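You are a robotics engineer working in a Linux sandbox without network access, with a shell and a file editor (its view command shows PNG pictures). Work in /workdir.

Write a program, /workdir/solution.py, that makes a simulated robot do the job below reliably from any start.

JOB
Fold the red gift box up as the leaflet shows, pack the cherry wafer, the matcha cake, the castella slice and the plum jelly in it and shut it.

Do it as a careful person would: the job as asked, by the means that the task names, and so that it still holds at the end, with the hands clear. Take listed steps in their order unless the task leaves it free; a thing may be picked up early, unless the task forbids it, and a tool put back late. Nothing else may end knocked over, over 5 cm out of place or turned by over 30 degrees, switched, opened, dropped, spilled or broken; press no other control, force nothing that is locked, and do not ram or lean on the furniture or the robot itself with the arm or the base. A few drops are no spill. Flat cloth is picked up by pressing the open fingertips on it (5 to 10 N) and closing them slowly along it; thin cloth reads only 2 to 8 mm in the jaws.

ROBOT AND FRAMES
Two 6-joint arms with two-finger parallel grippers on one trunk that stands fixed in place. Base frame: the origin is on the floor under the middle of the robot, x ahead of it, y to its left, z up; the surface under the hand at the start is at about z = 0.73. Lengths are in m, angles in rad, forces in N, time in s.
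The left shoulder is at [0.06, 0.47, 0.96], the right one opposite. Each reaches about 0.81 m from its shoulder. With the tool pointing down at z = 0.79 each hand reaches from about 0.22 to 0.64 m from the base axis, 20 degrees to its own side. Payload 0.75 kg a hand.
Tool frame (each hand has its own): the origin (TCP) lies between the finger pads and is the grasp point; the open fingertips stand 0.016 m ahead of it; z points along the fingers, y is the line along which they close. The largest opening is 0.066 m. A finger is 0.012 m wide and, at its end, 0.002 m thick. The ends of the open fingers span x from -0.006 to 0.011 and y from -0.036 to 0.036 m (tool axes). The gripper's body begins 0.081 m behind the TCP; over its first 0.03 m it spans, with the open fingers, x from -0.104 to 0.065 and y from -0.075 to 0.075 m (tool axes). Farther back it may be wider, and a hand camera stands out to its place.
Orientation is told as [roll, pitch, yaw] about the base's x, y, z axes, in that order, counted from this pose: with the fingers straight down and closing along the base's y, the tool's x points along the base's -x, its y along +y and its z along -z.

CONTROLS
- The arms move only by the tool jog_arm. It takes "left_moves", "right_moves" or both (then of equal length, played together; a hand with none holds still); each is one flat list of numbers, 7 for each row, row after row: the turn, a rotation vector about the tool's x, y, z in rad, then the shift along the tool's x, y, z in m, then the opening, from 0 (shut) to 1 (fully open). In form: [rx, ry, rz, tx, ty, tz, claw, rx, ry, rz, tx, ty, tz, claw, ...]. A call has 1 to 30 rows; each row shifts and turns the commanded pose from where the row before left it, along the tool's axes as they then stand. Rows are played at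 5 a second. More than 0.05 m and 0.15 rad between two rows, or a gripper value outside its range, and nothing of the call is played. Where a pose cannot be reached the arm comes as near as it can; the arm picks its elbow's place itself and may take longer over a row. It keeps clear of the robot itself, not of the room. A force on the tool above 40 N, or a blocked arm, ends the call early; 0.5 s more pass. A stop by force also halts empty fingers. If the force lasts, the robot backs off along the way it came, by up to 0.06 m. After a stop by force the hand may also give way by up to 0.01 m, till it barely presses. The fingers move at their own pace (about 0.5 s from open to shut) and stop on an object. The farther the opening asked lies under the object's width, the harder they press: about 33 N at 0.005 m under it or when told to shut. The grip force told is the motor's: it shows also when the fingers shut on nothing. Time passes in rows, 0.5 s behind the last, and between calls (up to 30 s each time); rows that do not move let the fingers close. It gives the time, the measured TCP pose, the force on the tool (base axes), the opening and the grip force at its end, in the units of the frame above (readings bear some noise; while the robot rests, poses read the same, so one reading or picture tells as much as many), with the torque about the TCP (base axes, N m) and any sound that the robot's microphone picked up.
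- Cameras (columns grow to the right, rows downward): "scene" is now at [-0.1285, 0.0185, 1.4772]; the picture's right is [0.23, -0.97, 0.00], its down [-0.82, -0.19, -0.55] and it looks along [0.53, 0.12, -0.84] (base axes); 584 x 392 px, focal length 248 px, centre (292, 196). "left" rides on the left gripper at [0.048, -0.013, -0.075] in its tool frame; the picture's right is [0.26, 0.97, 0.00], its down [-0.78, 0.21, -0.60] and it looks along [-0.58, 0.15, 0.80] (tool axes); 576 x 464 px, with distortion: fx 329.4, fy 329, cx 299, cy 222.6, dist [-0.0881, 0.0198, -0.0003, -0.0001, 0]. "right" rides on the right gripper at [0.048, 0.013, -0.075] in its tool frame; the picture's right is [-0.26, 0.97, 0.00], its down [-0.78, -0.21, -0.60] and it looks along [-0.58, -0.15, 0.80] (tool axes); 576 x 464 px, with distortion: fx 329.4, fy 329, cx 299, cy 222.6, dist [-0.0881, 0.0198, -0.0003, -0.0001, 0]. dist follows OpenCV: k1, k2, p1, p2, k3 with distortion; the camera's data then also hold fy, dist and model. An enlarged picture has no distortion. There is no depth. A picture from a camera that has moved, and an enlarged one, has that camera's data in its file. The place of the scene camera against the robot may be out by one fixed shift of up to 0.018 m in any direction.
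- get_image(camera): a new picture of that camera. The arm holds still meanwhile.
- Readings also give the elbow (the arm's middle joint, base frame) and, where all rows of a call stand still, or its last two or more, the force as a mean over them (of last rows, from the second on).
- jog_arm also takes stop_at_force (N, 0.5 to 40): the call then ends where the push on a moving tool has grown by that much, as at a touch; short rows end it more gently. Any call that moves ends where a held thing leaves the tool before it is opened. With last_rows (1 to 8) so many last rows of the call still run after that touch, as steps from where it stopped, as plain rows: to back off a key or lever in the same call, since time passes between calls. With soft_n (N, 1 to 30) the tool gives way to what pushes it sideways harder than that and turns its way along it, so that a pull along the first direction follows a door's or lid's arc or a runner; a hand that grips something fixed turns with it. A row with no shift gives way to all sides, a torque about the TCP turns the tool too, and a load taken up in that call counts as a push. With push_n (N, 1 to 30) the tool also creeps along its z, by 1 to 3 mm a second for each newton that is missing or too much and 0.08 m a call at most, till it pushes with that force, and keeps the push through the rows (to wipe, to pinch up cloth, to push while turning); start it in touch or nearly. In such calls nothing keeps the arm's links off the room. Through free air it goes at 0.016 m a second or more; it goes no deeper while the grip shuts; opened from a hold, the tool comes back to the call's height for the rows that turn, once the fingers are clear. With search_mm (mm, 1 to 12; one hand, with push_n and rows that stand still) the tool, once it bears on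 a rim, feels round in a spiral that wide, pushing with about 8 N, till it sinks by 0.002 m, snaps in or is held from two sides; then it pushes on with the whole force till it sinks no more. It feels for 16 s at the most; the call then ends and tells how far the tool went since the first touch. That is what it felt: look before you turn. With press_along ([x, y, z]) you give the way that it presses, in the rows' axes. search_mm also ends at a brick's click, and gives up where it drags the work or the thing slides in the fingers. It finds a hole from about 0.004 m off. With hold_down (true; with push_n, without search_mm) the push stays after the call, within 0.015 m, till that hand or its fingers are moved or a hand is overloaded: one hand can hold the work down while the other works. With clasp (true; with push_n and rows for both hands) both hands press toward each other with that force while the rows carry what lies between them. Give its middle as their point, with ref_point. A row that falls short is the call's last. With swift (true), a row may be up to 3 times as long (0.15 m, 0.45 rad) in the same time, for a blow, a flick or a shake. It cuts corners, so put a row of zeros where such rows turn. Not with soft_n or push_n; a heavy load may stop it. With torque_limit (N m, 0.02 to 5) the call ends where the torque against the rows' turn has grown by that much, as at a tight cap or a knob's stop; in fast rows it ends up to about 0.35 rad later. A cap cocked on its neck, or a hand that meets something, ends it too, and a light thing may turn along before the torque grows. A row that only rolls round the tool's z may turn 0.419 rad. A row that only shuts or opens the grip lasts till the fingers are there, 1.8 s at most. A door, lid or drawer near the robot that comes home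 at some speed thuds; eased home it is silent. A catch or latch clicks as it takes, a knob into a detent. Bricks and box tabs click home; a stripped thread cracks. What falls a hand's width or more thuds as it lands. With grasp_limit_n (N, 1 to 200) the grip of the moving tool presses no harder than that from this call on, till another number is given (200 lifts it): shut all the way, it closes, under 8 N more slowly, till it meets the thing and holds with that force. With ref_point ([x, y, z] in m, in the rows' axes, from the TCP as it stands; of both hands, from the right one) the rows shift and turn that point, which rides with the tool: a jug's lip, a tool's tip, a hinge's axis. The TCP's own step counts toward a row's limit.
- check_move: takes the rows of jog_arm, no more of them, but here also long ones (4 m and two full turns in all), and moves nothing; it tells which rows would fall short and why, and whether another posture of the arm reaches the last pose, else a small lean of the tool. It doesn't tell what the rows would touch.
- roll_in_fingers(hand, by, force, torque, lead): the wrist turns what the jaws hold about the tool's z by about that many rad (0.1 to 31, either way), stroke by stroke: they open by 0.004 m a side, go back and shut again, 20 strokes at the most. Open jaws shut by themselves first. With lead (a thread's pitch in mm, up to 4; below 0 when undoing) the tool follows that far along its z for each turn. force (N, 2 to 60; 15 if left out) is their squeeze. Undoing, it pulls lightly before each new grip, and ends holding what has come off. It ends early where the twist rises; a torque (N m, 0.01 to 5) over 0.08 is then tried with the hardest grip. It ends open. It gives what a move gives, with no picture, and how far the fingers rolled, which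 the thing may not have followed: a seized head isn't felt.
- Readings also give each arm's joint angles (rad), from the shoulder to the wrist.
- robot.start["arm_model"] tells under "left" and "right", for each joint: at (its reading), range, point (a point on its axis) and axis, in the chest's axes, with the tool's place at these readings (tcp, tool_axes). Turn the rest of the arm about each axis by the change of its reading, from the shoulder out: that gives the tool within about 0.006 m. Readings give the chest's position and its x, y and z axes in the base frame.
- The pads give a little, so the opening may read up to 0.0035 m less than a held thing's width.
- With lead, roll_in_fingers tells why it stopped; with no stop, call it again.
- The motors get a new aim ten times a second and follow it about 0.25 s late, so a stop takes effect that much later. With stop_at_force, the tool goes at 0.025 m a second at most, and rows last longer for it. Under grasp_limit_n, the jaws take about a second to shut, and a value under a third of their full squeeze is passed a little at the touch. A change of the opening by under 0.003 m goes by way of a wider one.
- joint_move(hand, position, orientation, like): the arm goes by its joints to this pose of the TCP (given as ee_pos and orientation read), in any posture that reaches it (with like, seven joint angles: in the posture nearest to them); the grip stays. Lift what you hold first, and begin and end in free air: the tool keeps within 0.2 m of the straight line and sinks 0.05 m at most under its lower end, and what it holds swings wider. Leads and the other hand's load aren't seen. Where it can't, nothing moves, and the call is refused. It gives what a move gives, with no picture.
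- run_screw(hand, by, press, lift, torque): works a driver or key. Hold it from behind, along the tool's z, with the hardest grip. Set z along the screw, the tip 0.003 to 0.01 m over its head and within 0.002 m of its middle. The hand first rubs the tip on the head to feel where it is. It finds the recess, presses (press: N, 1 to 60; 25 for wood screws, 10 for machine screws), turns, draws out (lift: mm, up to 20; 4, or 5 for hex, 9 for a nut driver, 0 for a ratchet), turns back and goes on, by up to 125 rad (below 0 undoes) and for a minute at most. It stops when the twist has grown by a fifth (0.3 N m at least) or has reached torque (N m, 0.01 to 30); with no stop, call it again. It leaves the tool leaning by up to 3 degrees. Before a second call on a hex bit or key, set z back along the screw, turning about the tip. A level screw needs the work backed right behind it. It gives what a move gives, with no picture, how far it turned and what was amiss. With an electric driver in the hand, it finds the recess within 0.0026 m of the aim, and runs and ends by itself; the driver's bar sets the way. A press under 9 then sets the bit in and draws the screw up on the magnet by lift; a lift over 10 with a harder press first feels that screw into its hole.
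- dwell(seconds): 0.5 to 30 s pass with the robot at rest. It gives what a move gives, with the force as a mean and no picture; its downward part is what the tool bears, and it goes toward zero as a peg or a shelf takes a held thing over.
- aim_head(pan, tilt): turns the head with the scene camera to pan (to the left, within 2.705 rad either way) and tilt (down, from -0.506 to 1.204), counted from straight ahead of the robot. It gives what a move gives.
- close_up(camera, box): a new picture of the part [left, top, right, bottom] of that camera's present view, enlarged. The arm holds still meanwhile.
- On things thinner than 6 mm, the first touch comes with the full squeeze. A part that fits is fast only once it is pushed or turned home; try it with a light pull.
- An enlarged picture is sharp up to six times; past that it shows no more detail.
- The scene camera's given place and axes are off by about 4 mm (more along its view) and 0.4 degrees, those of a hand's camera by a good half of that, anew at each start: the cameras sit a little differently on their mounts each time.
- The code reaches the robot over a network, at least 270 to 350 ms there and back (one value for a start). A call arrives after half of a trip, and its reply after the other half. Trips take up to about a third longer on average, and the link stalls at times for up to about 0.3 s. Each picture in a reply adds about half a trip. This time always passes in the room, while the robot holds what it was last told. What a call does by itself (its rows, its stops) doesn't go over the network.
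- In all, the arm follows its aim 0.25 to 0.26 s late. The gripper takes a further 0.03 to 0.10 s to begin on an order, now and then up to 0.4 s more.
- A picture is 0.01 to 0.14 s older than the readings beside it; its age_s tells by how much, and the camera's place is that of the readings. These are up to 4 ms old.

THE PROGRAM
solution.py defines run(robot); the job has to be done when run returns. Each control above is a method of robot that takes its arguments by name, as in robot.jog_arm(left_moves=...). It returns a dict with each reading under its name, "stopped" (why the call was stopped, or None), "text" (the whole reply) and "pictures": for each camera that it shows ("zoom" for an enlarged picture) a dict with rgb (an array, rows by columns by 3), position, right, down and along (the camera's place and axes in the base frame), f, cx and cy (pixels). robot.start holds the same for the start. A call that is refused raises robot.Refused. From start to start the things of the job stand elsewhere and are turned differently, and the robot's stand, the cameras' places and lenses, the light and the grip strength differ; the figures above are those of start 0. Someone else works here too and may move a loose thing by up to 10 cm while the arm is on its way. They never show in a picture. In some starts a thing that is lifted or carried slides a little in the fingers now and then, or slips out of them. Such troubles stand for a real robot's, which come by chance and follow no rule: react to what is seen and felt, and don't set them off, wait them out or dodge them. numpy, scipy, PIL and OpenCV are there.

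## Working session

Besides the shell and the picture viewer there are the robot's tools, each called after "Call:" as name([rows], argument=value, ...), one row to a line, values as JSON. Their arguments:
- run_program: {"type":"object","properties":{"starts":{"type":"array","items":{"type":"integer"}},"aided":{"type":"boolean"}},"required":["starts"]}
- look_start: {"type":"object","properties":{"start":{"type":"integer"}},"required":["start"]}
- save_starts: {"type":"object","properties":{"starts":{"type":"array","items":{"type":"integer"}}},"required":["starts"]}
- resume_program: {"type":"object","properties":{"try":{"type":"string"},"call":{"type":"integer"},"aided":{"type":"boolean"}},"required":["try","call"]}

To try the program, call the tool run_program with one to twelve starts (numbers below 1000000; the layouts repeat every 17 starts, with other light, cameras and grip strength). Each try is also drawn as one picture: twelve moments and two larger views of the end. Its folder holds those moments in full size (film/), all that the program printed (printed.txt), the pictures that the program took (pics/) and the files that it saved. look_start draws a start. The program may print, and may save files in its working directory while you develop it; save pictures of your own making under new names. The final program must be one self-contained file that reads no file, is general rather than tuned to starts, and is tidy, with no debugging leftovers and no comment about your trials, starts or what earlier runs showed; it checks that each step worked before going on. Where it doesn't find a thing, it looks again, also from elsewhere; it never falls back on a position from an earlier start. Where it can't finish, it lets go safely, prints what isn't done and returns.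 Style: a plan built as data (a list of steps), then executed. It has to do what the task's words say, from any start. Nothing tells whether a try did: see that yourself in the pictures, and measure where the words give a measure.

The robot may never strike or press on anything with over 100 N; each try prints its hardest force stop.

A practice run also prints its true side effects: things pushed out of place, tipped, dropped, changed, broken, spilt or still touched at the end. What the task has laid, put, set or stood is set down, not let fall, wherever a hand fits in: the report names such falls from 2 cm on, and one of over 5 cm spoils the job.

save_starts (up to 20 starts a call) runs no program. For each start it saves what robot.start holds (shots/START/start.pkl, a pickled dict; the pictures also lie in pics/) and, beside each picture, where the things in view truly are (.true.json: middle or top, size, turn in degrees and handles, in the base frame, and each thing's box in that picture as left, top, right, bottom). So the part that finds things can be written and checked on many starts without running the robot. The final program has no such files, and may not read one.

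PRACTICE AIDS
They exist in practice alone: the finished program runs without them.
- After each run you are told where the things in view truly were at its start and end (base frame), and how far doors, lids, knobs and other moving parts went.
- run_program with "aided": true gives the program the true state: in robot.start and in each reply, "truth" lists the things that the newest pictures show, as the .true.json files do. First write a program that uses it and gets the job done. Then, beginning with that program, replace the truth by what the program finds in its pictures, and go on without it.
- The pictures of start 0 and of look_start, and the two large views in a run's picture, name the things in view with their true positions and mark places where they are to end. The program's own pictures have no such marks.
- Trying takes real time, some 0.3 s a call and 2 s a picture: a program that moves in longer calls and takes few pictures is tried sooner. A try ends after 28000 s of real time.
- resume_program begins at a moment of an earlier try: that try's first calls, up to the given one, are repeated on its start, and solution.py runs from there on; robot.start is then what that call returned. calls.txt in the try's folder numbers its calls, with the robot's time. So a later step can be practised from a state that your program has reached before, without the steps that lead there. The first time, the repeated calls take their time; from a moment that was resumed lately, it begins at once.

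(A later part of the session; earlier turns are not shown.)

```bash
cd /workdir; wc -l src/*.py exp.py; cat src/a_geometry.py src/b_arm.py
```

```text
   85 src/a_geometry.py
  336 src/b_arm.py
  205 src/c_vision.py
   92 src/d_calibrate.py
  118 src/e_robot.py
   85 src/f_box.py
  130 src/f_sight.py
  168 src/g_ways.py
  113 src/h_plan.py
  122 src/i_work.py
  278 src/j_steps.py
   56 src/k_pack.py
  133 exp.py
 1921 total
import re
from itertools import product

import cv2
import numpy as np
from scipy.ndimage import map_coordinates
from scipy.spatial.distance import cdist
from scipy.spatial.transform import Rotation

MM = 0.001
TABLE = 0.730                       # height of the table top
CARD = 3 * MM                       # thickness of the card
UP = np.array([0.0, 0.0, 1.0])
HANDS = ("left", "right")
OTHER = dict(zip(HANDS, HANDS[::-1]))
SIDE = {"left": 1, "right": -1}


class Trouble(Exception):
    """A step could not be done."""


# ---------------------------------------------------------------- geometry

def vec(*a):
    return np.array(a, float)


def unit(v):
    v = np.asarray(v, float)
    return v / np.linalg.norm(v)


def turn(v):
    """Rotation matrix of a rotation vector."""
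    return cv2.Rodrigues(np.asarray(v, float))[0]


def turns(axis, angles):
    """Rotation matrices about one axis by many angles."""
    k, angles = np.cross(np.eye(3), axis), np.asarray(angles)[..., None, None]
    return np.eye(3) + np.sin(angles) * k + (1 - np.cos(angles)) * (k @ k)


def turn_of(m):
    """Rotation vector of a rotation matrix."""
    return Rotation.from_matrix(m).as_rotvec()


def axes(z, y):
    """Tool axes with the fingers along z, closing as nearly along y as can be."""
    z = unit(z)
    y = unit(np.asarray(y, float) - z * (z @ np.asarray(y, float)))
    return np.stack([np.cross(y, z), y, z], 1)


def sind(a):
    return np.sin(np.radians(a))


def cosd(a):
    return np.cos(np.radians(a))


def wrap(a, period=2 * np.pi):
    return (a + period / 2) % period - period / 2


def excess(value, easy, hard):
    """A cost that is 0 up to the easy value and 1 at the hard one."""
    return np.maximum((value - easy) / (hard - easy), 0) ** 2


def solve(residual, x, step, rounds=4):
    """Gauss-Newton least squares; gives the solution and its information matrix."""
    x = np.array(x, float)
    step = np.broadcast_to(step, x.shape)
    for _ in range(rounds):
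        r = residual(x)
        jac = np.stack([(residual(x + d) - r) / s for d, s in zip(np.diag(step), step)], 1)
        x = x - np.linalg.lstsq(jac, r, rcond=None)[0]
    return x, jac.T @ jac


DOWNWARD = axes(-UP, (0, 1, 0))
from a_geometry import *  # DEV
# -------------------------------------------------------------------- arms

JOINTS = [0, 1, 3, 4, 5, 6]                             # the model's third joint is fixed
STIFFNESS = vec(43, 265, 227, 10, 37, 10)               # N m / rad of the joint servos
FRICTION = vec(5.0, 1.7, 3.5, 3.0, 1.7, 3.0) * 1e-3     # rad of lag without load
LOAD_FRICTION = 1.9e-3                                  # further rad of lag for each N m
SAG = 3.25e-3                                           # rad for each N m of weight
TIP = vec(0.003, 0, 0.016)                              # middle of the fingers' ends, tool axes
WRIST = vec(0, 0, 0.2)                                  # from the wrist to the TCP, tool axes
REACH = 0.58                                            # of the wrist from the shoulder, with the elbow still bent
JAW = 0.066                                             # widest opening
ROW = 0.2                                               # seconds


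class Way:
    """A waypoint: where the tool's point `at` is to be, the tool's axes, its opening and the force to bear there."""

    def __init__(self, p, rot, gap=0.0, force=(0, 0, 0), speed=0.15, at=TIP):
        self.p, self.rot, self.gap, self.at = np.array(p, float), rot, gap, at
        self.force, self.speed = np.array(force, float), speed

    def but(self, shift=0.0, **changes):
        fields = dict(p=self.p + shift, rot=self.rot, gap=self.gap, force=self.force, speed=self.speed, at=self.at)
        return Way(**{**fields, **changes})

    def backed(self):
        """The waypoint a little up and back from this one, by which the hand comes and goes."""
        return self.but(0.035 * unit(UP - self.rot[:, 2]), force=np.zeros(3), speed=0.15)

    def turned(self, pivot, spin):
        return self.but(p=pivot + turn(spin) @ (self.p - pivot), rot=turn(spin) @ self.rot)

    def towards(self, other, s):
        return Way(self.p + s * (other.p - self.p),
                   turn(s * turn_of(other.rot @ self.rot.T)) @ self.rot,
                   self.gap + s * (other.gap - self.gap),
                   self.force + s * (other.force - self.force), other.speed,
                   self.at + s * (other.at - self.at))

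    def rows_to(self, other):
        here = self.p + self.rot @ (other.at - self.at)
        need = max(np.linalg.norm(other.p - here) / (other.speed * ROW),
                   np.linalg.norm(turn_of(other.rot @ self.rot.T)) / 0.11,
                   np.linalg.norm(other.force - self.force) / 3.0,
                   abs(other.gap - self.gap) / 0.02)
        return max(1, int(np.ceil(need - 1e-6)))


def in_rows(last, paths):
    """The waypoints of each row that leads the hands, in step, from their last waypoints along their paths."""
    fine = {name: [] for name in paths}
    for k in range(max(map(len, paths.values()))):
        goal = {name: path[min(k, len(path) - 1)] for name, path in paths.items()}
        n = max(last[name].rows_to(goal[name]) for name in paths)
        for name in paths:
            fine[name] += [last[name].towards(goal[name], (i + 1) / n) for i in range(n)]
        last = goal
    return fine


def poses(path):
    """TCP places and tool axes along a path, closely enough spaced to follow the wrist."""
    ways = list(path[:1])
    for a, b in zip(path, path[1:]):
        n = int(np.linalg.norm(turn_of(b.rot @ a.rot.T)) / 0.25) + 1
        ways += [a.towards(b, (k + 1) / n) for k in range(n)]
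    return np.array([w.p - w.rot @ w.at for w in ways]), np.array([w.rot for w in ways])


class Arm:
    """One arm: its chain, its calibration, and commands that make up for friction and sag."""

    def __init__(self, start, name):
        model, chest = start["arm_model"][name], np.array(start["chest position"])
        self.name, self.side = name, SIDE[name]
        self.zero = np.array(model["at"])[JOINTS]
        self.limits = np.array(model["range"])[JOINTS]
        self.points = np.array(model["point"])[JOINTS] + chest
        self.hinges = np.array([unit(a) for a in np.array(model["axis"])[JOINTS]])
        self.tcp = np.array(model["tcp"]) + chest
        self.tool = Rotation.from_matrix(np.array(model["tool_axes"]).T).as_matrix()
        self.shoulder = self.points[1]
        self.straight = self.chain(np.zeros(6))
        self.error = np.zeros(17)       # joint zeros, base shift, camera shift, camera turn, base tilt
        self.read(start)
        self.mount = None               # the hand camera's told pose in tool axes
        self.settle(*self.chain(self.q)[:2], self.width)

    def chain(self, q):
        """TCP, tool axes, Jacobian and joint places at these joint angles."""
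        rot, shift, places, hinges = np.eye(3), np.zeros(3), [], []
        for hinge, point, angle in zip(self.hinges, self.points, q - self.zero):
            places.append(rot @ point + shift)
            hinges.append(rot @ hinge)
            step = turn(hinge * angle)
            shift = shift + rot @ (point - step @ point)
            rot = rot @ step
        tcp, places, hinges = rot @ self.tcp + shift, np.array(places), np.array(hinges)
        return tcp, rot @ self.tool, np.vstack([np.cross(hinges, tcp - places).T, hinges.T]), places

    def invert(self, tcp, rot, q):
        """Joint angles near q for a pose, and by how much they miss it."""
        weight = vec(1, 1, 1, 0.2, 0.2, 0.2)
        for _ in range(60):
            p, r, jac, _ = self.chain(q)
            miss = weight * np.r_[tcp - p, turn_of(rot @ r.T)]
            if np.abs(miss).max() < 2e-5:
                break
            jac = jac * weight[:, None]
            step = jac.T @ np.linalg.solve(jac @ jac.T + 1e-5 * np.eye(6), miss)
            q = np.clip(q + step * min(1.0, 0.3 / np.abs(step).max()), *self.limits.T)
        return q, np.linalg.norm(miss)

    def postures(self, tcp, rot):
        """Joint angles along paths of tool poses (the last axis before the vectors runs along a path).

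        Gives them for the wrist bent either way, with how ill each path suits the arm (over 1 is doubtful)."""
        _, tool, jac, at = self.straight
        upper, fore, hinges = at[2] - at[1], at[4] - at[2], jac[3:].T
        ahead = np.cross(hinges[1], UP)
        wrist = tcp - rot @ WRIST - self.shoulder - self.error[6:9]
        a, b, far = np.linalg.norm(upper), np.linalg.norm(fore), np.linalg.norm(wrist, axis=-1)
        span, rise = np.clip(far, 0.05, a + b - 1e-4), np.arcsin(wrist[..., 2] / far)
        pitch = np.arctan2(upper[2], upper @ ahead) - rise - np.arccos((a * a + span ** 2 - b * b) / (2 * a * span))
        droop = np.arctan2(fore[2], fore @ ahead) - rise + np.arccos((b * b + span ** 2 - a * a) / (2 * b * span))
        swing = np.arctan2(np.cross(ahead, wrist) @ hinges[0], wrist @ ahead)
        basis = np.stack([hinges[3], hinges[4], np.cross(hinges[3], hinges[4])], 1)
        m = basis.T @ turns(hinges[1], -droop) @ turns(hinges[0], -swing) @ rot @ tool.T @ basis
        q = np.stack([swing, pitch, droop - pitch, np.arctan2(m[..., 1, 0], -m[..., 2, 0]),
                      np.arccos(np.clip(m[..., 0, 0], -1, 1)),
                      np.arctan2(m[..., 0, 1], m[..., 0, 2]) * np.sign(hinges[3] @ hinges[5])], -1)
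        crossed = np.abs(wrap(np.diff(q[..., 3], prepend=q[..., :1, 3]))) > np.pi / 2     # the wrist passes straight
        flipped = (np.cumsum(crossed, -1) % 2 == 1)[..., None]
        other = q * (1, 1, 1, 1, -1, 1) + (0, 0, 0, np.pi, 0, np.pi)
        q = np.unwrap(np.stack([np.where(flipped, other, q), np.where(flipped, q, other)]), axis=-2)
        middle = (q.max(-2, keepdims=True) + q.min(-2, keepdims=True)) / 2
        q = q + wrap(middle) - middle - self.error[:6]
        room = np.minimum(q - self.limits[:, 0], self.limits[:, 1] - q).min(-1)
        strain = (excess(far, REACH - 0.03, REACH) + excess(np.abs(q[..., 4]), 0.6, 0.25) + excess(room, 0.35, 0.12)
                  + 0.2 * excess(np.abs(q[..., 3]), 1.2, 2.4))
        return q, strain.max(-1)

    def posture(self, path):
        """The best joint angles to begin a path with."""
        q, strain = self.postures(*poses(path))
        starts = q[strain.argsort(), 0]
        for start in starts[:2 * (strain.min() > 1)]:
            try:
                self.track(in_rows({self.name: path[0]}, {self.name: path})[self.name], start)
                return start
            except Trouble:
                continue
        return starts[0]

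    def elbow(self, q):
        _, _, jac, at = self.straight
        return self.shoulder + turns(jac[3:, 0], q[..., 0]) @ turns(jac[3:, 1], q[..., 1]) @ (at[2] - at[1])

    def weight_torque(self, q):
        tcp, rot, jac, at = self.chain(q)
        masses = vec(0, 0.8, 0.35, 0.4, 0.12, 0.45)
        centres = np.array([at[0], (at[1] + at[2]) / 2, 0.4 * at[2] + 0.6 * at[3], (at[3] + at[4]) / 2,
                            (at[4] + at[5]) / 2, tcp - rot @ vec(0.005, 0, 0.1)])
        return np.array([jac[3:, j] @ np.cross(masses[j:] @ (centres[j:] - at[j]), -9.81 * UP)
                         for j in range(6)])

    def read(self, reply):
        rot = Rotation.from_euler("xyz", reply[self.name + "_orientation"]).as_matrix() @ DOWNWARD
        self.q = self.invert(np.array(reply[self.name + "_ee_pos"]), rot,
                             np.array(reply[self.name + "_joint angles"])[JOINTS])[0]
        self.width = reply[self.name + "_width"]
        self.felt = np.array(reply[self.name + "_ft_force"])

    def read_camera(self, place, rot):
        """Joint angles from the camera pose told with a picture, which is newer than the last reading."""
        if self.mount is None:
            tcp, tool = self.chain(self.q)[:2]
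            self.mount = (tool.T @ (place - tcp), tool.T @ rot)
        tool = rot @ self.mount[1].T
        self.q = self.invert(place - tool @ self.mount[0], tool, self.q)[0]

    def settle(self, tcp, rot, gap):
        """Take this commanded pose as the one that the next rows start from."""
        self.command, self.aim, self.sense = (tcp, rot), self.q, np.zeros(6)
        self.way, self.adrift = Way(*self.tip(), gap), False

    def true_tool(self, q, error=None):
        error = self.error if error is None else error
        tcp, rot = self.chain(q + error[:6])[:2]
        tilt = turn((*error[15:], 0))
        return self.shoulder + tilt @ (tcp - self.shoulder) + error[6:9], tilt @ rot

    def tip(self, at=TIP):
        """Where a point of the tool truly is, and the tool's true axes."""
        tcp, rot = self.true_tool(self.q)
        return tcp + rot @ at, rot

    def borne(self):
        """The force that the tool bears, judged by how far it lags behind its waypoint."""
        _, rot, jac, _ = self.chain(self.q)
        lever = jac[:3] + np.cross(jac[3:].T, rot @ self.way.at).T
        return self.way.force + np.linalg.solve(lever / STIFFNESS @ lever.T, self.way.p - self.tip(self.way.at)[0])

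    def joints_for(self, way, near, rounds=25):
        """Joint angles near `near` for a waypoint, and by how much the fingertips miss it.

        With the wrist nearly straight or the arm stretched, the tool's axes give way before its tip does."""
        weight = vec(1, 1, 1, 0.02, 0.02, 0.02)
        damping = vec(0.002, 0.002, 0.002, 0.004, 0.001, 0.001)
        low, high = self.limits[:, 0] + 0.04, self.limits[:, 1] - 0.04
        low[2] = 0.55
        q, tilt = np.array(near, float), turn((*self.error[15:], 0))
        aim, aim_rot = self.shoulder + tilt.T @ (way.p - self.error[6:9] - self.shoulder), tilt.T @ way.rot
        for _ in range(rounds + 2):
            tcp, rot, jac, _ = self.chain(q + self.error[:6])
            miss = np.r_[aim - tcp - rot @ way.at, turn_of(aim_rot @ rot.T)]
            jac[:3] += np.cross(jac[3:].T, rot @ way.at).T
            jac = jac * weight[:, None]
            for _ in range(2):
                step = np.linalg.solve(jac.T @ jac + np.diag(damping ** 2), jac.T @ (weight * miss))
                jac = jac * ~((q <= low) & (step < 0) | (q >= high) & (step > 0))
            q = np.clip(q + step * min(1.0, 0.3 / (np.abs(step).max() + 1e-9)), low, high)
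            if np.abs(step).max() < 2e-4:
                break
        return q, np.linalg.norm(miss[:3]), np.linalg.norm(miss[3:])

    def track(self, ways, q):
        """Joint angles along closely spaced waypoints, from q on."""
        steps = []
        for way in ways:
            q, miss, askew = self.joints_for(way, q, 3)
            if miss > 4 * MM or askew > 0.3:
                raise Trouble("the %s hand cannot reach %s" % (self.name, np.round(way.p, 3)))
            steps.append((way, q))
        return steps

    def sweep(self, path):
        """Waypoints and joint angles that take the fingertips straight to a path's start, the wrist turning evenly."""
        goal = path[0]
        end, miss, _ = self.joints_for(goal, self.posture(path))
        if miss > 4 * MM:
            raise Trouble("the %s hand cannot reach %s" % (self.name, np.round(goal.p, 3)))
        here, change = self.way.but(p=self.way.p + self.way.rot @ (goal.at - self.way.at), at=goal.at), end - self.aim
        count = int(max(np.linalg.norm(goal.p - here.p) / 0.038, np.linalg.norm(change[3:]) / 0.115,
                        np.linalg.norm(turn_of(goal.rot @ here.rot.T)) / 0.1)) + 2
        steps = []
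        for s in np.linspace(0, 1, count + 1)[1:]:
            way, q = here.towards(goal, s), self.aim + s * change
            for _ in range(6):
                tcp, rot = self.true_tool(q)
                jac = self.chain(q)[2][:3, :3]
                q[:3] += np.linalg.solve(jac.T @ jac + 1e-3 * np.eye(3), jac.T @ (way.p - tcp - rot @ way.at))
                q[2] = max(q[2], 0.55)
            steps.append((way.but(rot=rot), q))
        return steps + [(goal, end)]

    def row(self, way, q):
        """The jog row that brings the arm to these joint angles while it bears the waypoint's force."""
        self.sense = np.clip(self.sense + (q - self.aim) / 1e-3, -1, 1)
        self.aim, self.way = q, way
        _, rot, jac, _ = self.chain(q)
        push = jac.T @ np.r_[way.force, np.cross(rot @ way.at, way.force)]
        weight = self.weight_torque(q)
        lead = self.sense * (FRICTION + LOAD_FRICTION * np.abs(weight)) - SAG * weight + push / STIFFNESS
        tcp, rot = self.chain(np.clip(q + lead, *self.limits.T))[:2]
        last_tcp, last_rot = self.command
        spin, shift = turn_of(last_rot.T @ rot), last_rot.T @ (tcp - last_tcp)
        spin *= min(1.0, 0.148 / (np.linalg.norm(spin) + 1e-9))
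        shift *= min(1.0, 0.049 / (np.linalg.norm(shift) + 1e-9))
        self.command = (last_tcp + last_rot @ shift, last_rot @ turn(spin))
        return [float(a) for a in (*spin, *shift, np.clip(way.gap / JAW, 0, 1))]


class Hands:
    """Both arms, moved along waypoints."""

    def __init__(self, robot):
        self.robot = robot
        self.arms = {name: Arm(robot.start, name) for name in HANDS}
        self.heard = ""

    def __getitem__(self, name):
        return self.arms[name]

    def take(self, reply):
        for arm in self.arms.values():
            arm.read(reply)
        self.heard += " ".join(line for line in reply["text"].splitlines() if line.startswith("heard"))
        self.reply = reply
        return reply

    def move(self, paths, **options):
        """Follow a list of waypoints with each hand named; equally long lists run in step."""
        paths = {name: [path] if isinstance(path, Way) else list(path) for name, path in paths.items()}
        fine = in_rows({name: self[name].way for name in paths}, paths)
        return self.play({name: self[name].track(ways, self[name].aim) for name, ways in fine.items()}, **options)

    def play(self, steps, carrying=False, **options):
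        """Send equally long lists of waypoints and joint angles to the robot.

        Card that slides off the fingers ends a call too; unless something is being carried, the move goes on."""
        done, count = 0, len(next(iter(steps.values())))
        while done < count:
            rows = {name + "_moves": [a for step in steps[name][done:done + 30] for a in self[name].row(*step)]
                    for name in steps}
            reply = self.take(self.robot.jog_arm(**rows, **options))
            fault = reply["stopped"] or next((key for key in reply if "out of reach" in key), None)
            if not fault:
                done += 30
                continue
            print('FAULT', reply[fault] if fault in reply else fault)  # DEV
            for name in steps:
                arm = self[name]
                arm.settle(*arm.chain(arm.q)[:2], arm.width)
                arm.adrift = not reply["stopped"]
            row = re.search(r"row (\d+)", fault)
            if carrying or not row or "left the tool" not in fault:
                raise Trouble("a move ended early (%s)" % fault)
            done += int(row.group(1))
            if done >= count:
                return self.move({name: steps[name][-1][0] for name in steps})

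    def swing(self, name, path):
        """Go through free air to the start of a path, in the posture that suits the path."""
        return self.play({name: self[name].sweep(path)})

    def jump(self, name, way):
        """Go by the joints to a waypoint in free air; the robot's command is known afterwards."""
        arm = self[name]
        q = arm.joints_for(way, arm.posture([way]))[0]
        tcp, rot = arm.chain(q)[:2]
        self.take(self.robot.joint_move(
            hand=name, position=tcp.tolist(), like=np.insert(q, 2, 0.0).tolist(),
            orientation=Rotation.from_matrix(rot @ DOWNWARD).as_euler("xyz").tolist()))
        arm.settle(tcp, rot, arm.way.gap)
```

```bash
cd /workdir; cat src/c_vision.py src/e_robot.py src/f_box.py
```

```text
from b_arm import *  # DEV
# ----------------------------------------------------------------- cameras

class View:
    """A picture with its camera."""

    def __init__(self, picture):
        self.rgb = np.asarray(picture["rgb"])
        self.place = np.array(picture["position"], float)
        self.rot = Rotation.from_matrix(np.stack([picture[k] for k in ("right", "down", "along")], 1)).as_matrix()
        self.focal = vec(picture["f"], picture.get("fy", picture["f"]))
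        self.centre = vec(picture["cx"], picture["cy"])
        self.dist = np.array(picture.get("dist", np.zeros(5)), float)
        self.told = (self.place, self.rot)
        self.size = vec(self.rgb.shape[1], self.rgb.shape[0])
        self.hidden = np.zeros(self.rgb.shape[:2], bool)
        rgb = cv2.GaussianBlur(self.rgb.astype(np.float32), (0, 0), 0.7)
        self.red = rgb[..., 0] - rgb[..., 1:].max(2)
        self.smooth = rgb

    def project(self, points, pose=None):
        place, rot = pose or (self.place, self.rot)
        local = (np.asarray(points) - place) @ rot
        flat = local[..., :2] / np.maximum(local[..., 2:], 1e-3)
        r2 = np.minimum((flat ** 2).sum(-1, keepdims=True), 3.0)
        return self.centre + self.focal * flat * (1 + self.dist[0] * r2 + self.dist[1] * r2 ** 2)

    def rays(self, pixels):
        bent = (np.asarray(pixels, float) - self.centre) / self.focal
        flat = bent
        for _ in range(8):
            r2 = (flat ** 2).sum(-1, keepdims=True)
            flat = bent / (1 + self.dist[0] * r2 + self.dist[1] * r2 ** 2)
        return np.concatenate([flat, np.ones_like(flat[..., :1])], -1) @ self.rot.T

    def on_level(self, pixels, z):
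        rays = self.rays(pixels)
        return self.place + rays * (z - self.place[2]) / rays[..., 2:]

    def sample(self, image, pixels, outside=np.nan):
        return map_coordinates(image, [pixels[..., 1] - 0.5, pixels[..., 0] - 0.5], order=1, cval=outside)

    def shows(self, pixels):
        inside = ((pixels > 2) & (pixels < self.size - 2)).all(-1)
        at = np.clip(pixels, 0, self.size - 1).astype(int)
        return inside & ~self.hidden[at[..., 1], at[..., 0]]

    def card(self):
        """Mask of what has the card's red."""
        r, g, b = np.moveaxis(self.smooth, 2, 0)
        return (self.red > 0.27 * r) & (r > 45) & (g - b < 0.3 * (r - b))


def nudged(pose, change):
    return pose[0] + change[:3], turn(change[3:]) @ pose[1]


def find_edges(view, pixels, normals, reach):
    """Along each outward normal, where red ends: the pixel, and whether there is such an edge."""
    steps = np.arange(-reach - 2, reach + 2.1, 0.5)
    profile = view.sample(view.red, pixels[:, None] + steps[:, None] * normals[:, None])
    drop, steps = np.nan_to_num(profile[:, :-4] - profile[:, 4:]), steps[2:-2]
    best, each = np.argmax(drop * (1 - 0.3 * np.abs(steps) / reach), 1), np.arange(len(pixels))
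    near = np.clip(best[:, None] + np.arange(-3, 4), 0, len(steps) - 1)
    weight = np.maximum(drop[each[:, None], near], 0) ** 2 + 1e-9
    found = pixels + normals * ((weight * steps[near]).sum(1) / weight.sum(1))[:, None]
    return found, (drop[each, best] > 22) & view.shows(found)


# --------------------------------------------------------------- the blank

# Half of the flat blank's outline and one of its slots, in mm: u across, v from the floor's middle to the lid.
OUTLINE = np.array([
    (70.8, 323.3), (82.4, 283.7), (87.9, 283.8), (88, 276.7), (127.3, 261.1), (127.3, 180.3), (118.7, 163.3),
    (108.6, 148.7), (99.6, 140.4), (93.4, 137.4), (87.9, 136.7), (87.9, 130.8), (91.7, 130.8), (91.7, 81),
    (95.1, 79), (95.1, 134.1), (127.9, 134.1), (138, 113.9), (138, 79), (139.9, 79), (139.9, -79), (138, -79),
    (138, -118.5), (128.1, -138.6), (95.2, -138.6), (95.2, -79), (92.5, -81), (93.4, -130), (89.3, -130),
    (86.3, -183.2), (68, -183.2), (66, -186.3), (34, -186.3), (32, -183.2)]) * MM
SLOT = np.array([(32.1, -72.9), (68.9, -72.9), (68.9, -77.5), (32.1, -77.5)]) * MM
BLANK = np.vstack([OUTLINE, OUTLINE[::-1] * (-1, 1)])


def along_edges(rings, pitch=5 * MM):
    """Points along closed polygons, with the outward normal at each."""
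    points, normals = [], []
    for ring in rings:
        for a, b in zip(ring, np.roll(ring, -1, 0)):
            n = int(np.linalg.norm(b - a) / pitch + 0.1)
            d = unit(b - a)
            points += [a + (b - a) * (k + 0.5) / n for k in range(n)]
            normals += [(-d[1], d[0])] * n
    return np.array(points), np.array(normals)


RIM, RIM_OUT = along_edges([BLANK, SLOT[::-1], SLOT * (-1, 1)])


def laid(place, flat, z=TABLE + CARD):
    """Points of the flat blank lying at place = (x, y, yaw)."""
    c, s = np.cos(place[2]), np.sin(place[2])
    return np.stack([place[0] + c * flat[..., 0] - s * flat[..., 1],
                     place[1] + s * flat[..., 0] + c * flat[..., 1], z + 0 * flat[..., 0]], -1)


def match_blank(view, pose, place, reach):
    """Match the blank's rim to edges in the picture: the rim points, their pixels, normals, and the count in view."""
    pixels = view.project(laid(place, RIM), pose)
    tangent = view.project(laid(place, RIM + RIM_OUT[:, ::-1] * (MM, -MM)), pose) - pixels
    outward = view.project(laid(place, RIM + RIM_OUT * MM), pose) - pixels
    normals = tangent[:, ::-1] * (-1, 1) / (np.linalg.norm(tangent, axis=1, keepdims=True) + 1e-9)
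    normals *= np.sign((normals * outward).sum(1, keepdims=True))
    found, good = find_edges(view, pixels, normals, reach)
    rays = laid(place, RIM) - pose[0]
    ahead = rays @ pose[1][:, 2] > 0.6 * np.linalg.norm(rays, axis=1)
    good &= ahead
    return RIM[good], found[good], normals[good], (view.shows(pixels) & ahead).sum()


def fit_blank(view, model, x, spread, reaches):
    """Fit x, for which model(x) gives the camera's pose and the blank's place, to the blank's rim.

    Gives x, its information matrix, the number of rim points that agree, and their share of those in view."""
    first = np.array(x, float)
    for reach in reaches:
        rim, found, normals, seen = match_blank(view, *model(x), reach)
        if len(rim) < 12:
            return first, np.zeros((len(first),) * 2), 0, 0.0

        def gaps(x):
            pose, place = model(x)
            return ((view.project(laid(place, rim), pose) - found) * normals).sum(1)

        for _ in range(3):
            weight = 1 / np.hypot(max(0.4, reach / 5), gaps(x))
            x, info = solve(lambda x: np.r_[weight * gaps(x), (x - first) / spread], x, 1e-5, 1)
    agree = (np.abs(gaps(x)) < 1.0).sum()
    return x, info, agree, agree / max(seen, 1)


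def rough_blank(view):
    """Place of the flat blank, from the overlap of its shape with the red on the table."""
    cell = 4 * MM
    xs, ys = np.arange(0.05, 0.95, cell), np.arange(-0.65, 0.65, cell)
    grid = np.stack([*np.meshgrid(xs, ys), np.full((len(ys), len(xs)), TABLE + CARD)], -1)
    red = view.sample(view.card().astype(np.float32), view.project(grid), 0.0)
    half, best = 85, (0.0, None)
    red = cv2.copyMakeBorder(red, half, half, half, half, cv2.BORDER_CONSTANT)
    for yaw in np.radians(np.arange(0, 360, 3)):
        shape = np.zeros((2 * half + 1,) * 2, np.float32)
        cv2.fillPoly(shape, [np.round(laid((0, 0, yaw), BLANK)[:, :2] / cell + half).astype(np.int32)], 1.0)
        shape = (2 * shape - cv2.dilate(shape, np.ones((9, 9)))) / shape.sum()
        _, score, _, at = cv2.minMaxLoc(cv2.matchTemplate(red, shape, cv2.TM_CCORR))
        if score > best[0]:
            best = (score, vec(xs[at[0]], ys[at[1]], yaw))
    return best[1] if best[0] > 0.6 else None


# --------------------------------------------------------------- the table

class Room:
    """What is free on the table, from a scene picture and the outlines of the card that lies there."""

    CELL = 5 * MM
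    CORNER = vec(0.1, -0.75)
    LOW = 0.03                      # height of the trays with the sweets on them

    def __init__(self, view, outlines):
        xs, ys = (low + self.CELL * np.arange(n) for low, n in zip(self.CORNER, (160, 300)))
        x, y = np.meshgrid(xs, ys, indexing="ij")
        pixels = view.project(np.stack([x, y, np.full(x.shape, TABLE)], -1))
        rgb = np.stack([view.sample(view.smooth[..., k], pixels, 0.0) for k in range(3)], -1)
        card = np.zeros(x.shape, np.uint8)
        for outline in outlines:
            seen = view.on_level(view.project(outline), TABLE)[:, :2]
            cv2.fillPoly(card, [np.round((seen - self.CORNER) / self.CELL).astype(np.int32)[:, ::-1]], 1)
        card = cv2.dilate(card, np.ones((5, 5))) > 0
        around = (cv2.dilate(card.astype(np.uint8), np.ones((15, 15))) > 0) & ~card
        light = rgb.sum(-1)
        hue = (rgb[..., 1] - rgb[..., ::2].mean(-1)) / (light + 1)
        bare = np.abs(hue / np.median(hue[around]) - 1) < 0.5
        bare &= (light > 0.5 * np.median(light[around])) & (light < 1.35 * np.median(light[around]))
        rows = (bare | card)[:, np.abs(ys) < 0.25].mean(1) > 0.6
        self.front = xs[np.argmax(rows & np.roll(rows, -8))]
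        things = cv2.morphologyEx((~bare & ~card & (x > self.front + 0.01)).astype(np.uint8), cv2.MORPH_OPEN,
                                  np.ones((3, 3)))
        self.to_any, self.to_tall = (self.CELL * cv2.distanceTransform(1 - mask, cv2.DIST_L2, 5)
                                     for mask in (things, things * (x > 0.62)))

    def gap(self, points, radius=0.0):
        """How far balls at these points stay from the things on the table."""
        cells = np.clip((points[..., :2] - self.CORNER) / self.CELL + 0.5, 0, np.subtract(self.to_any.shape, 1))
        at = tuple(np.moveaxis(cells.astype(int), -1, 0))
        over = np.maximum(points[..., 2] - TABLE - self.LOW, 0)
        return np.minimum(np.hypot(self.to_any[at], over), self.to_tall[at]) - radius


# -------------------------------------------------------------- the sweets

# Each sweet: its width and length (mm), its hue, the hand on whose side of the box it goes, and its u there.
SWEETS = {
    "cherry wafer": (52, 52, 330, "left", -35),
    "matcha cake": (40, 60, 95, "right", -35),
    "castella slice": (38, 62, 48, "left", 36),
    "plum jelly": (46, 46, 270, "right", 36),
}
from d_calibrate import *  # DEV
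# ------------------------------------------------------ looking and moving

HEAD = dict(pan=0.0, tilt=0.93)


class Bench:
    """The robot at its table: calibrated hands and cameras."""

    def __init__(self, robot):
        self.robot = robot
        self.hands = Hands(robot)
        self.scene_error = np.zeros(6)
        self.scene = None
        for name in HANDS:
            self.hands[name].read_camera(*View(robot.start["pictures"][name]).told)

    def picture(self, camera):
        reply = self.robot.get_image(camera=camera)
        view = View(reply["pictures"][camera])
        if camera == "scene":
            view.place, view.rot = nudged(view.told, self.scene_error)
            self.scene = view
        else:
            arm = self.hands[camera]
            arm.read_camera(*view.told)
            view.place, view.rot = hand_camera(arm, arm.q, view.told)
            view.hidden = finger_mask(view, arm)
        return view

    def close_up(self, points, margin=8):
        """An enlarged scene picture that shows these points."""
        pixels = self.scene.project(points)
        low, high = pixels.min(0) - margin, pixels.max(0) + margin
        size = self.scene.size * np.clip(((high - low) / self.scene.size).max(), 1 / 6, 1)
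        corner = np.clip((low + high - size) / 2, 0, self.scene.size - size)
        reply = self.robot.close_up(camera="scene", box=[int(a) for a in (*corner, *(corner + size))])
        view = View(reply["pictures"]["zoom"])
        view.place, view.rot = nudged(view.told, self.scene_error)
        return view

    def rest_way(self, name):
        arm = self.hands[name]
        p = vec(0.30, 0.43 * arm.side, 0.96)
        return Way(p, DOWNWARD, JAW, speed=0.24)

    def park(self, names=HANDS):
        paths = {}
        for name in names:
            way = self.hands[name].way
            lifted = way.but(p=vec(*way.p[:2], max(way.p[2], 0.88)), force=np.zeros(3), speed=0.2)
            paths[name] = [lifted, self.rest_way(name)]
        self.hands.move(paths)

    def find_blank(self):
        """Place of the flat blank, and the enlarged picture that showed it."""
        place = rough_blank(self.picture("scene"))
        if place is None:
            return None, None
        view = self.close_up(laid(place, BLANK))
        place, _, agree, _ = fit_blank(view, lambda x: ((view.place, view.rot), x), place, vec(0.05, 0.05, 0.2),
                                       (20, 12, 8, 5))
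        return place, view

    def look_round(self, name, place):
        """Pictures of the blank from one hand in many postures; its errors are fitted as they come."""
        arm, shots = self.hands[name], []
        middle = laid(place, vec(0, 0.06))
        for out, sideways, roll, dx, dy in LOOKS:
            aim = middle + vec(dx, arm.side * dy, 0)
            rot = leaning(arm, aim, out, sideways, roll)
            p = aim - rot @ vec(-0.055, 0, 0.12)
            way = Way(vec(p[0], p[1], max(p[2], 0.84)), rot, JAW, speed=0.2)
            while np.linalg.norm(way.p - 0.21 * rot[:, 2] - arm.shoulder) > 0.56:
                way = way.but(0.02 * unit((arm.shoulder - way.p) * (1, 1, 0)))
            self.hands.move({name: [way, way]})
            view = self.picture(name)
            shot = measure_pose(view, (view.place, view.rot), place, True)
            print(name, 'look', np.round(arm.q, 2), shot and round(shot['share'], 2))  # DEV
            if shot:
                shots.append(dict(shot, q=arm.q))
                arm.error = solve(lambda e: self.arm_residual(arm, shots, e, place), arm.error, 1e-5, 2)[0]
        return shots

    @staticmethod
    def arm_residual(arm, shots, error, place):
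        return np.concatenate([pose_residual(s, hand_camera(arm, s["q"], s["view"].told, error), place)
                               for s in shots] + [error / ERROR_SPREAD])

    def calibrate(self):
        """Fit the errors of both arms and all cameras, using the flat blank as the target; gives its place."""
        for name in HANDS:
            self.hands.jump(name, self.rest_way(name))
        self.robot.aim_head(**HEAD)
        place, view = self.find_blank()
        scene = measure_pose(view, (view.place, view.rot), place, False)
        shots = {}
        for name in HANDS:
            shots[name] = self.look_round(name, place)
            self.park([name])
        arms = [self.hands[name] for name in HANDS]
        fingers = [finger_residual(arm, shots[arm.name]) for arm in arms]

        def residual(x):
            parts = [pose_residual(scene, nudged(view.told, x[3:9]), x[:3]), x[3:9] / np.repeat((0.012, 0.006), 3)]
            for arm, finger, error in zip(arms, fingers, x[9:].reshape(2, -1)):
                gaps = finger(error)
                parts += [self.arm_residual(arm, shots[arm.name], error, x[:3]), gaps / (1 + gaps ** 2) ** 0.25]
            return np.concatenate(parts)

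        x = solve(residual, np.r_[place, self.scene_error, arms[0].error, arms[1].error], 1e-5, 5)[0]
        print('calib', np.round(x[:3], 4), 'scene', np.round(x[3:9] * 1e3, 1), 'chi', np.sum(residual(x) ** 2), len(residual(x)), 'share', scene['share'])  # DEV
        print(np.round(x[9:].reshape(2, -1) * 1e3, 1), [np.round(f(e) * 2, 1) for f, e in zip(fingers, x[9:].reshape(2, -1))])  # DEV
        self.scene_error = x[3:9]
        for arm, error in zip(arms, x[9:].reshape(2, -1)):
            arm.error = error
            arm.way = Way(*arm.tip(), arm.way.gap)
        return x[:3]
from e_robot import *  # DEV
# ----------------------------------------------------------------- the box

def both(half):
    """A symmetric outline from its half with positive u."""
    return half + [(-u, v) for u, v in half[::-1]]


# Each panel of the flat blank: its parent, a point of its crease, the way out from there, and its outline (mm).
PANELS = {
    "floor": (None, (0, 0), (0, 0), both([(91.6, -81.7), (91.6, 81.6)])),
    "front wall": ("floor", (0, -81.7), (0, -1), both([(92.5, -81.7), (93.4, -130)])),
    "wall top": ("front wall", (0, -130), (0, -1), both([(89.3, -130), (88.9, -136.5)])),
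    "inner wall": ("wall top", (0, -136.5), (0, -1), both([(88.9, -136.5), (86.3, -183.2)])),
    "back wall": ("floor", (0, 81.6), (0, 1), both([(91.7, 81.6), (91.7, 129.4)])),
    "lid": ("back wall", (0, 129.4), (0, 1), both([(87.9, 129.4), (87.9, 282.6)])),
    "flap": ("lid", (0, 282.6), (0, 1), both([(82.4, 282.6), (70.8, 323.3)])),
}
for _side, _s in (("near", -1), ("far", 1)):
    for _name, _parent, _point, _out, _outline in (
            ("side", "floor", (91.6, 0), (1, 0), [(91.6, -79), (139.9, -79), (139.9, 79), (91.6, 79)]),
            ("front ear", _side + " side", (91.6, -78.2), (0, -1),
             [(95.2, -78.2), (95.2, -138.6), (128.1, -138.6), (138, -118.5), (138, -78.2)]),
            ("back ear", _side + " side", (91.6, 78.2), (0, 1),
             [(95.1, 78.2), (95.1, 134.1), (127.9, 134.1), (138, 113.9), (138, 78.2)]),
            ("wing", "lid", (87, 220), (1, 0),
             [(87, 276.7), (127.3, 261.1), (127.3, 180.3), (118.7, 163.3), (108.6, 148.7), (99.6, 140.4),
              (87, 136.7)])):
        PANELS[_side + " " + _name] = (_parent, (_s * _point[0], _point[1]), (_s * _out[0], _out[1]),
                                       [(_s * u, v) for u, v in _outline])


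class Box:
    """The box as it lies: the floor's place and the angle of each crease (degrees).

    The lid lies to the robot's left (side 1) or right (side -1). Places are told as if it lay to the left, and u runs
    away from the robot, so that both cases read the same."""

    def __init__(self, side, place, angles=None):
        self.side, self.place = side, np.array(place, float)
        self.angles = dict.fromkeys(PANELS, 0.0) if angles is None else dict(angles)
        self.front_hand, self.lid_hand = HANDS[::-side]
        self.basis = turn(UP * place[2]) * vec(1, side, 1)[:, None]
        self.origin = vec(place[0], side * place[1], TABLE)
        self.frames = {"floor": (self.basis, self.origin + UP * CARD / 2)}

    def at(self, place):
        return Box(self.side, place, self.angles)

    def moved(self, shift):
        return self.at(self.place + shift * (1, self.side, 0))

    def bent(self, changes):
        return Box(self.side, self.place, {**self.angles, **changes})

    def point(self, u, v, z=0.0):
        return self.origin + self.basis @ vec(u, v, z) * MM

    def tipped(self, way, v, angle):
        """A waypoint after turning about the line across the box at v; over 0 degrees the box's front end rises."""
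        return way.turned(self.point(0, v), np.cross(self.basis[:, 2], self.basis[:, 1]) * np.radians(angle))

    def frame(self, name):
        """Rotation and shift that take a panel's flat points (m, from the card's middle plane) to the base frame."""
        if name not in self.frames:
            parent, point, out, _ = PANELS[name]
            rot, shift = self.frame(parent)
            pivot, step = vec(*point, 0) * MM, turn(vec(out[1], -out[0], 0) * np.radians(self.angles[name]))
            self.frames[name] = (rot @ step, shift + rot @ (pivot - step @ pivot))
        return self.frames[name]

    def pinch(self, name, at, heading, facing=1):
        """Shut jaws on a panel: their ends at a point of the flat blank, pointing along a heading in it."""
        rot, shift = self.frame(name)
        z, x = rot @ unit((*heading, 0)), facing * rot @ unit((heading[1], -heading[0], 0))
        return Way(rot @ vec(*at, 0) * MM + shift, np.stack([x, np.cross(z, x), z], 1), speed=0.08)

    def rim(self):
        """Points along the edges of all panels."""
        outlines = [self.outline(name) for name in PANELS]
        return np.concatenate([o + s * (np.roll(o, 1, 0) - o) for o in outlines for s in (0, 1 / 3, 2 / 3)])

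    def outline(self, name):
        rot, shift = self.frame(name)
        return np.array(PANELS[name][3]) * MM @ rot[:, :2].T + shift
```

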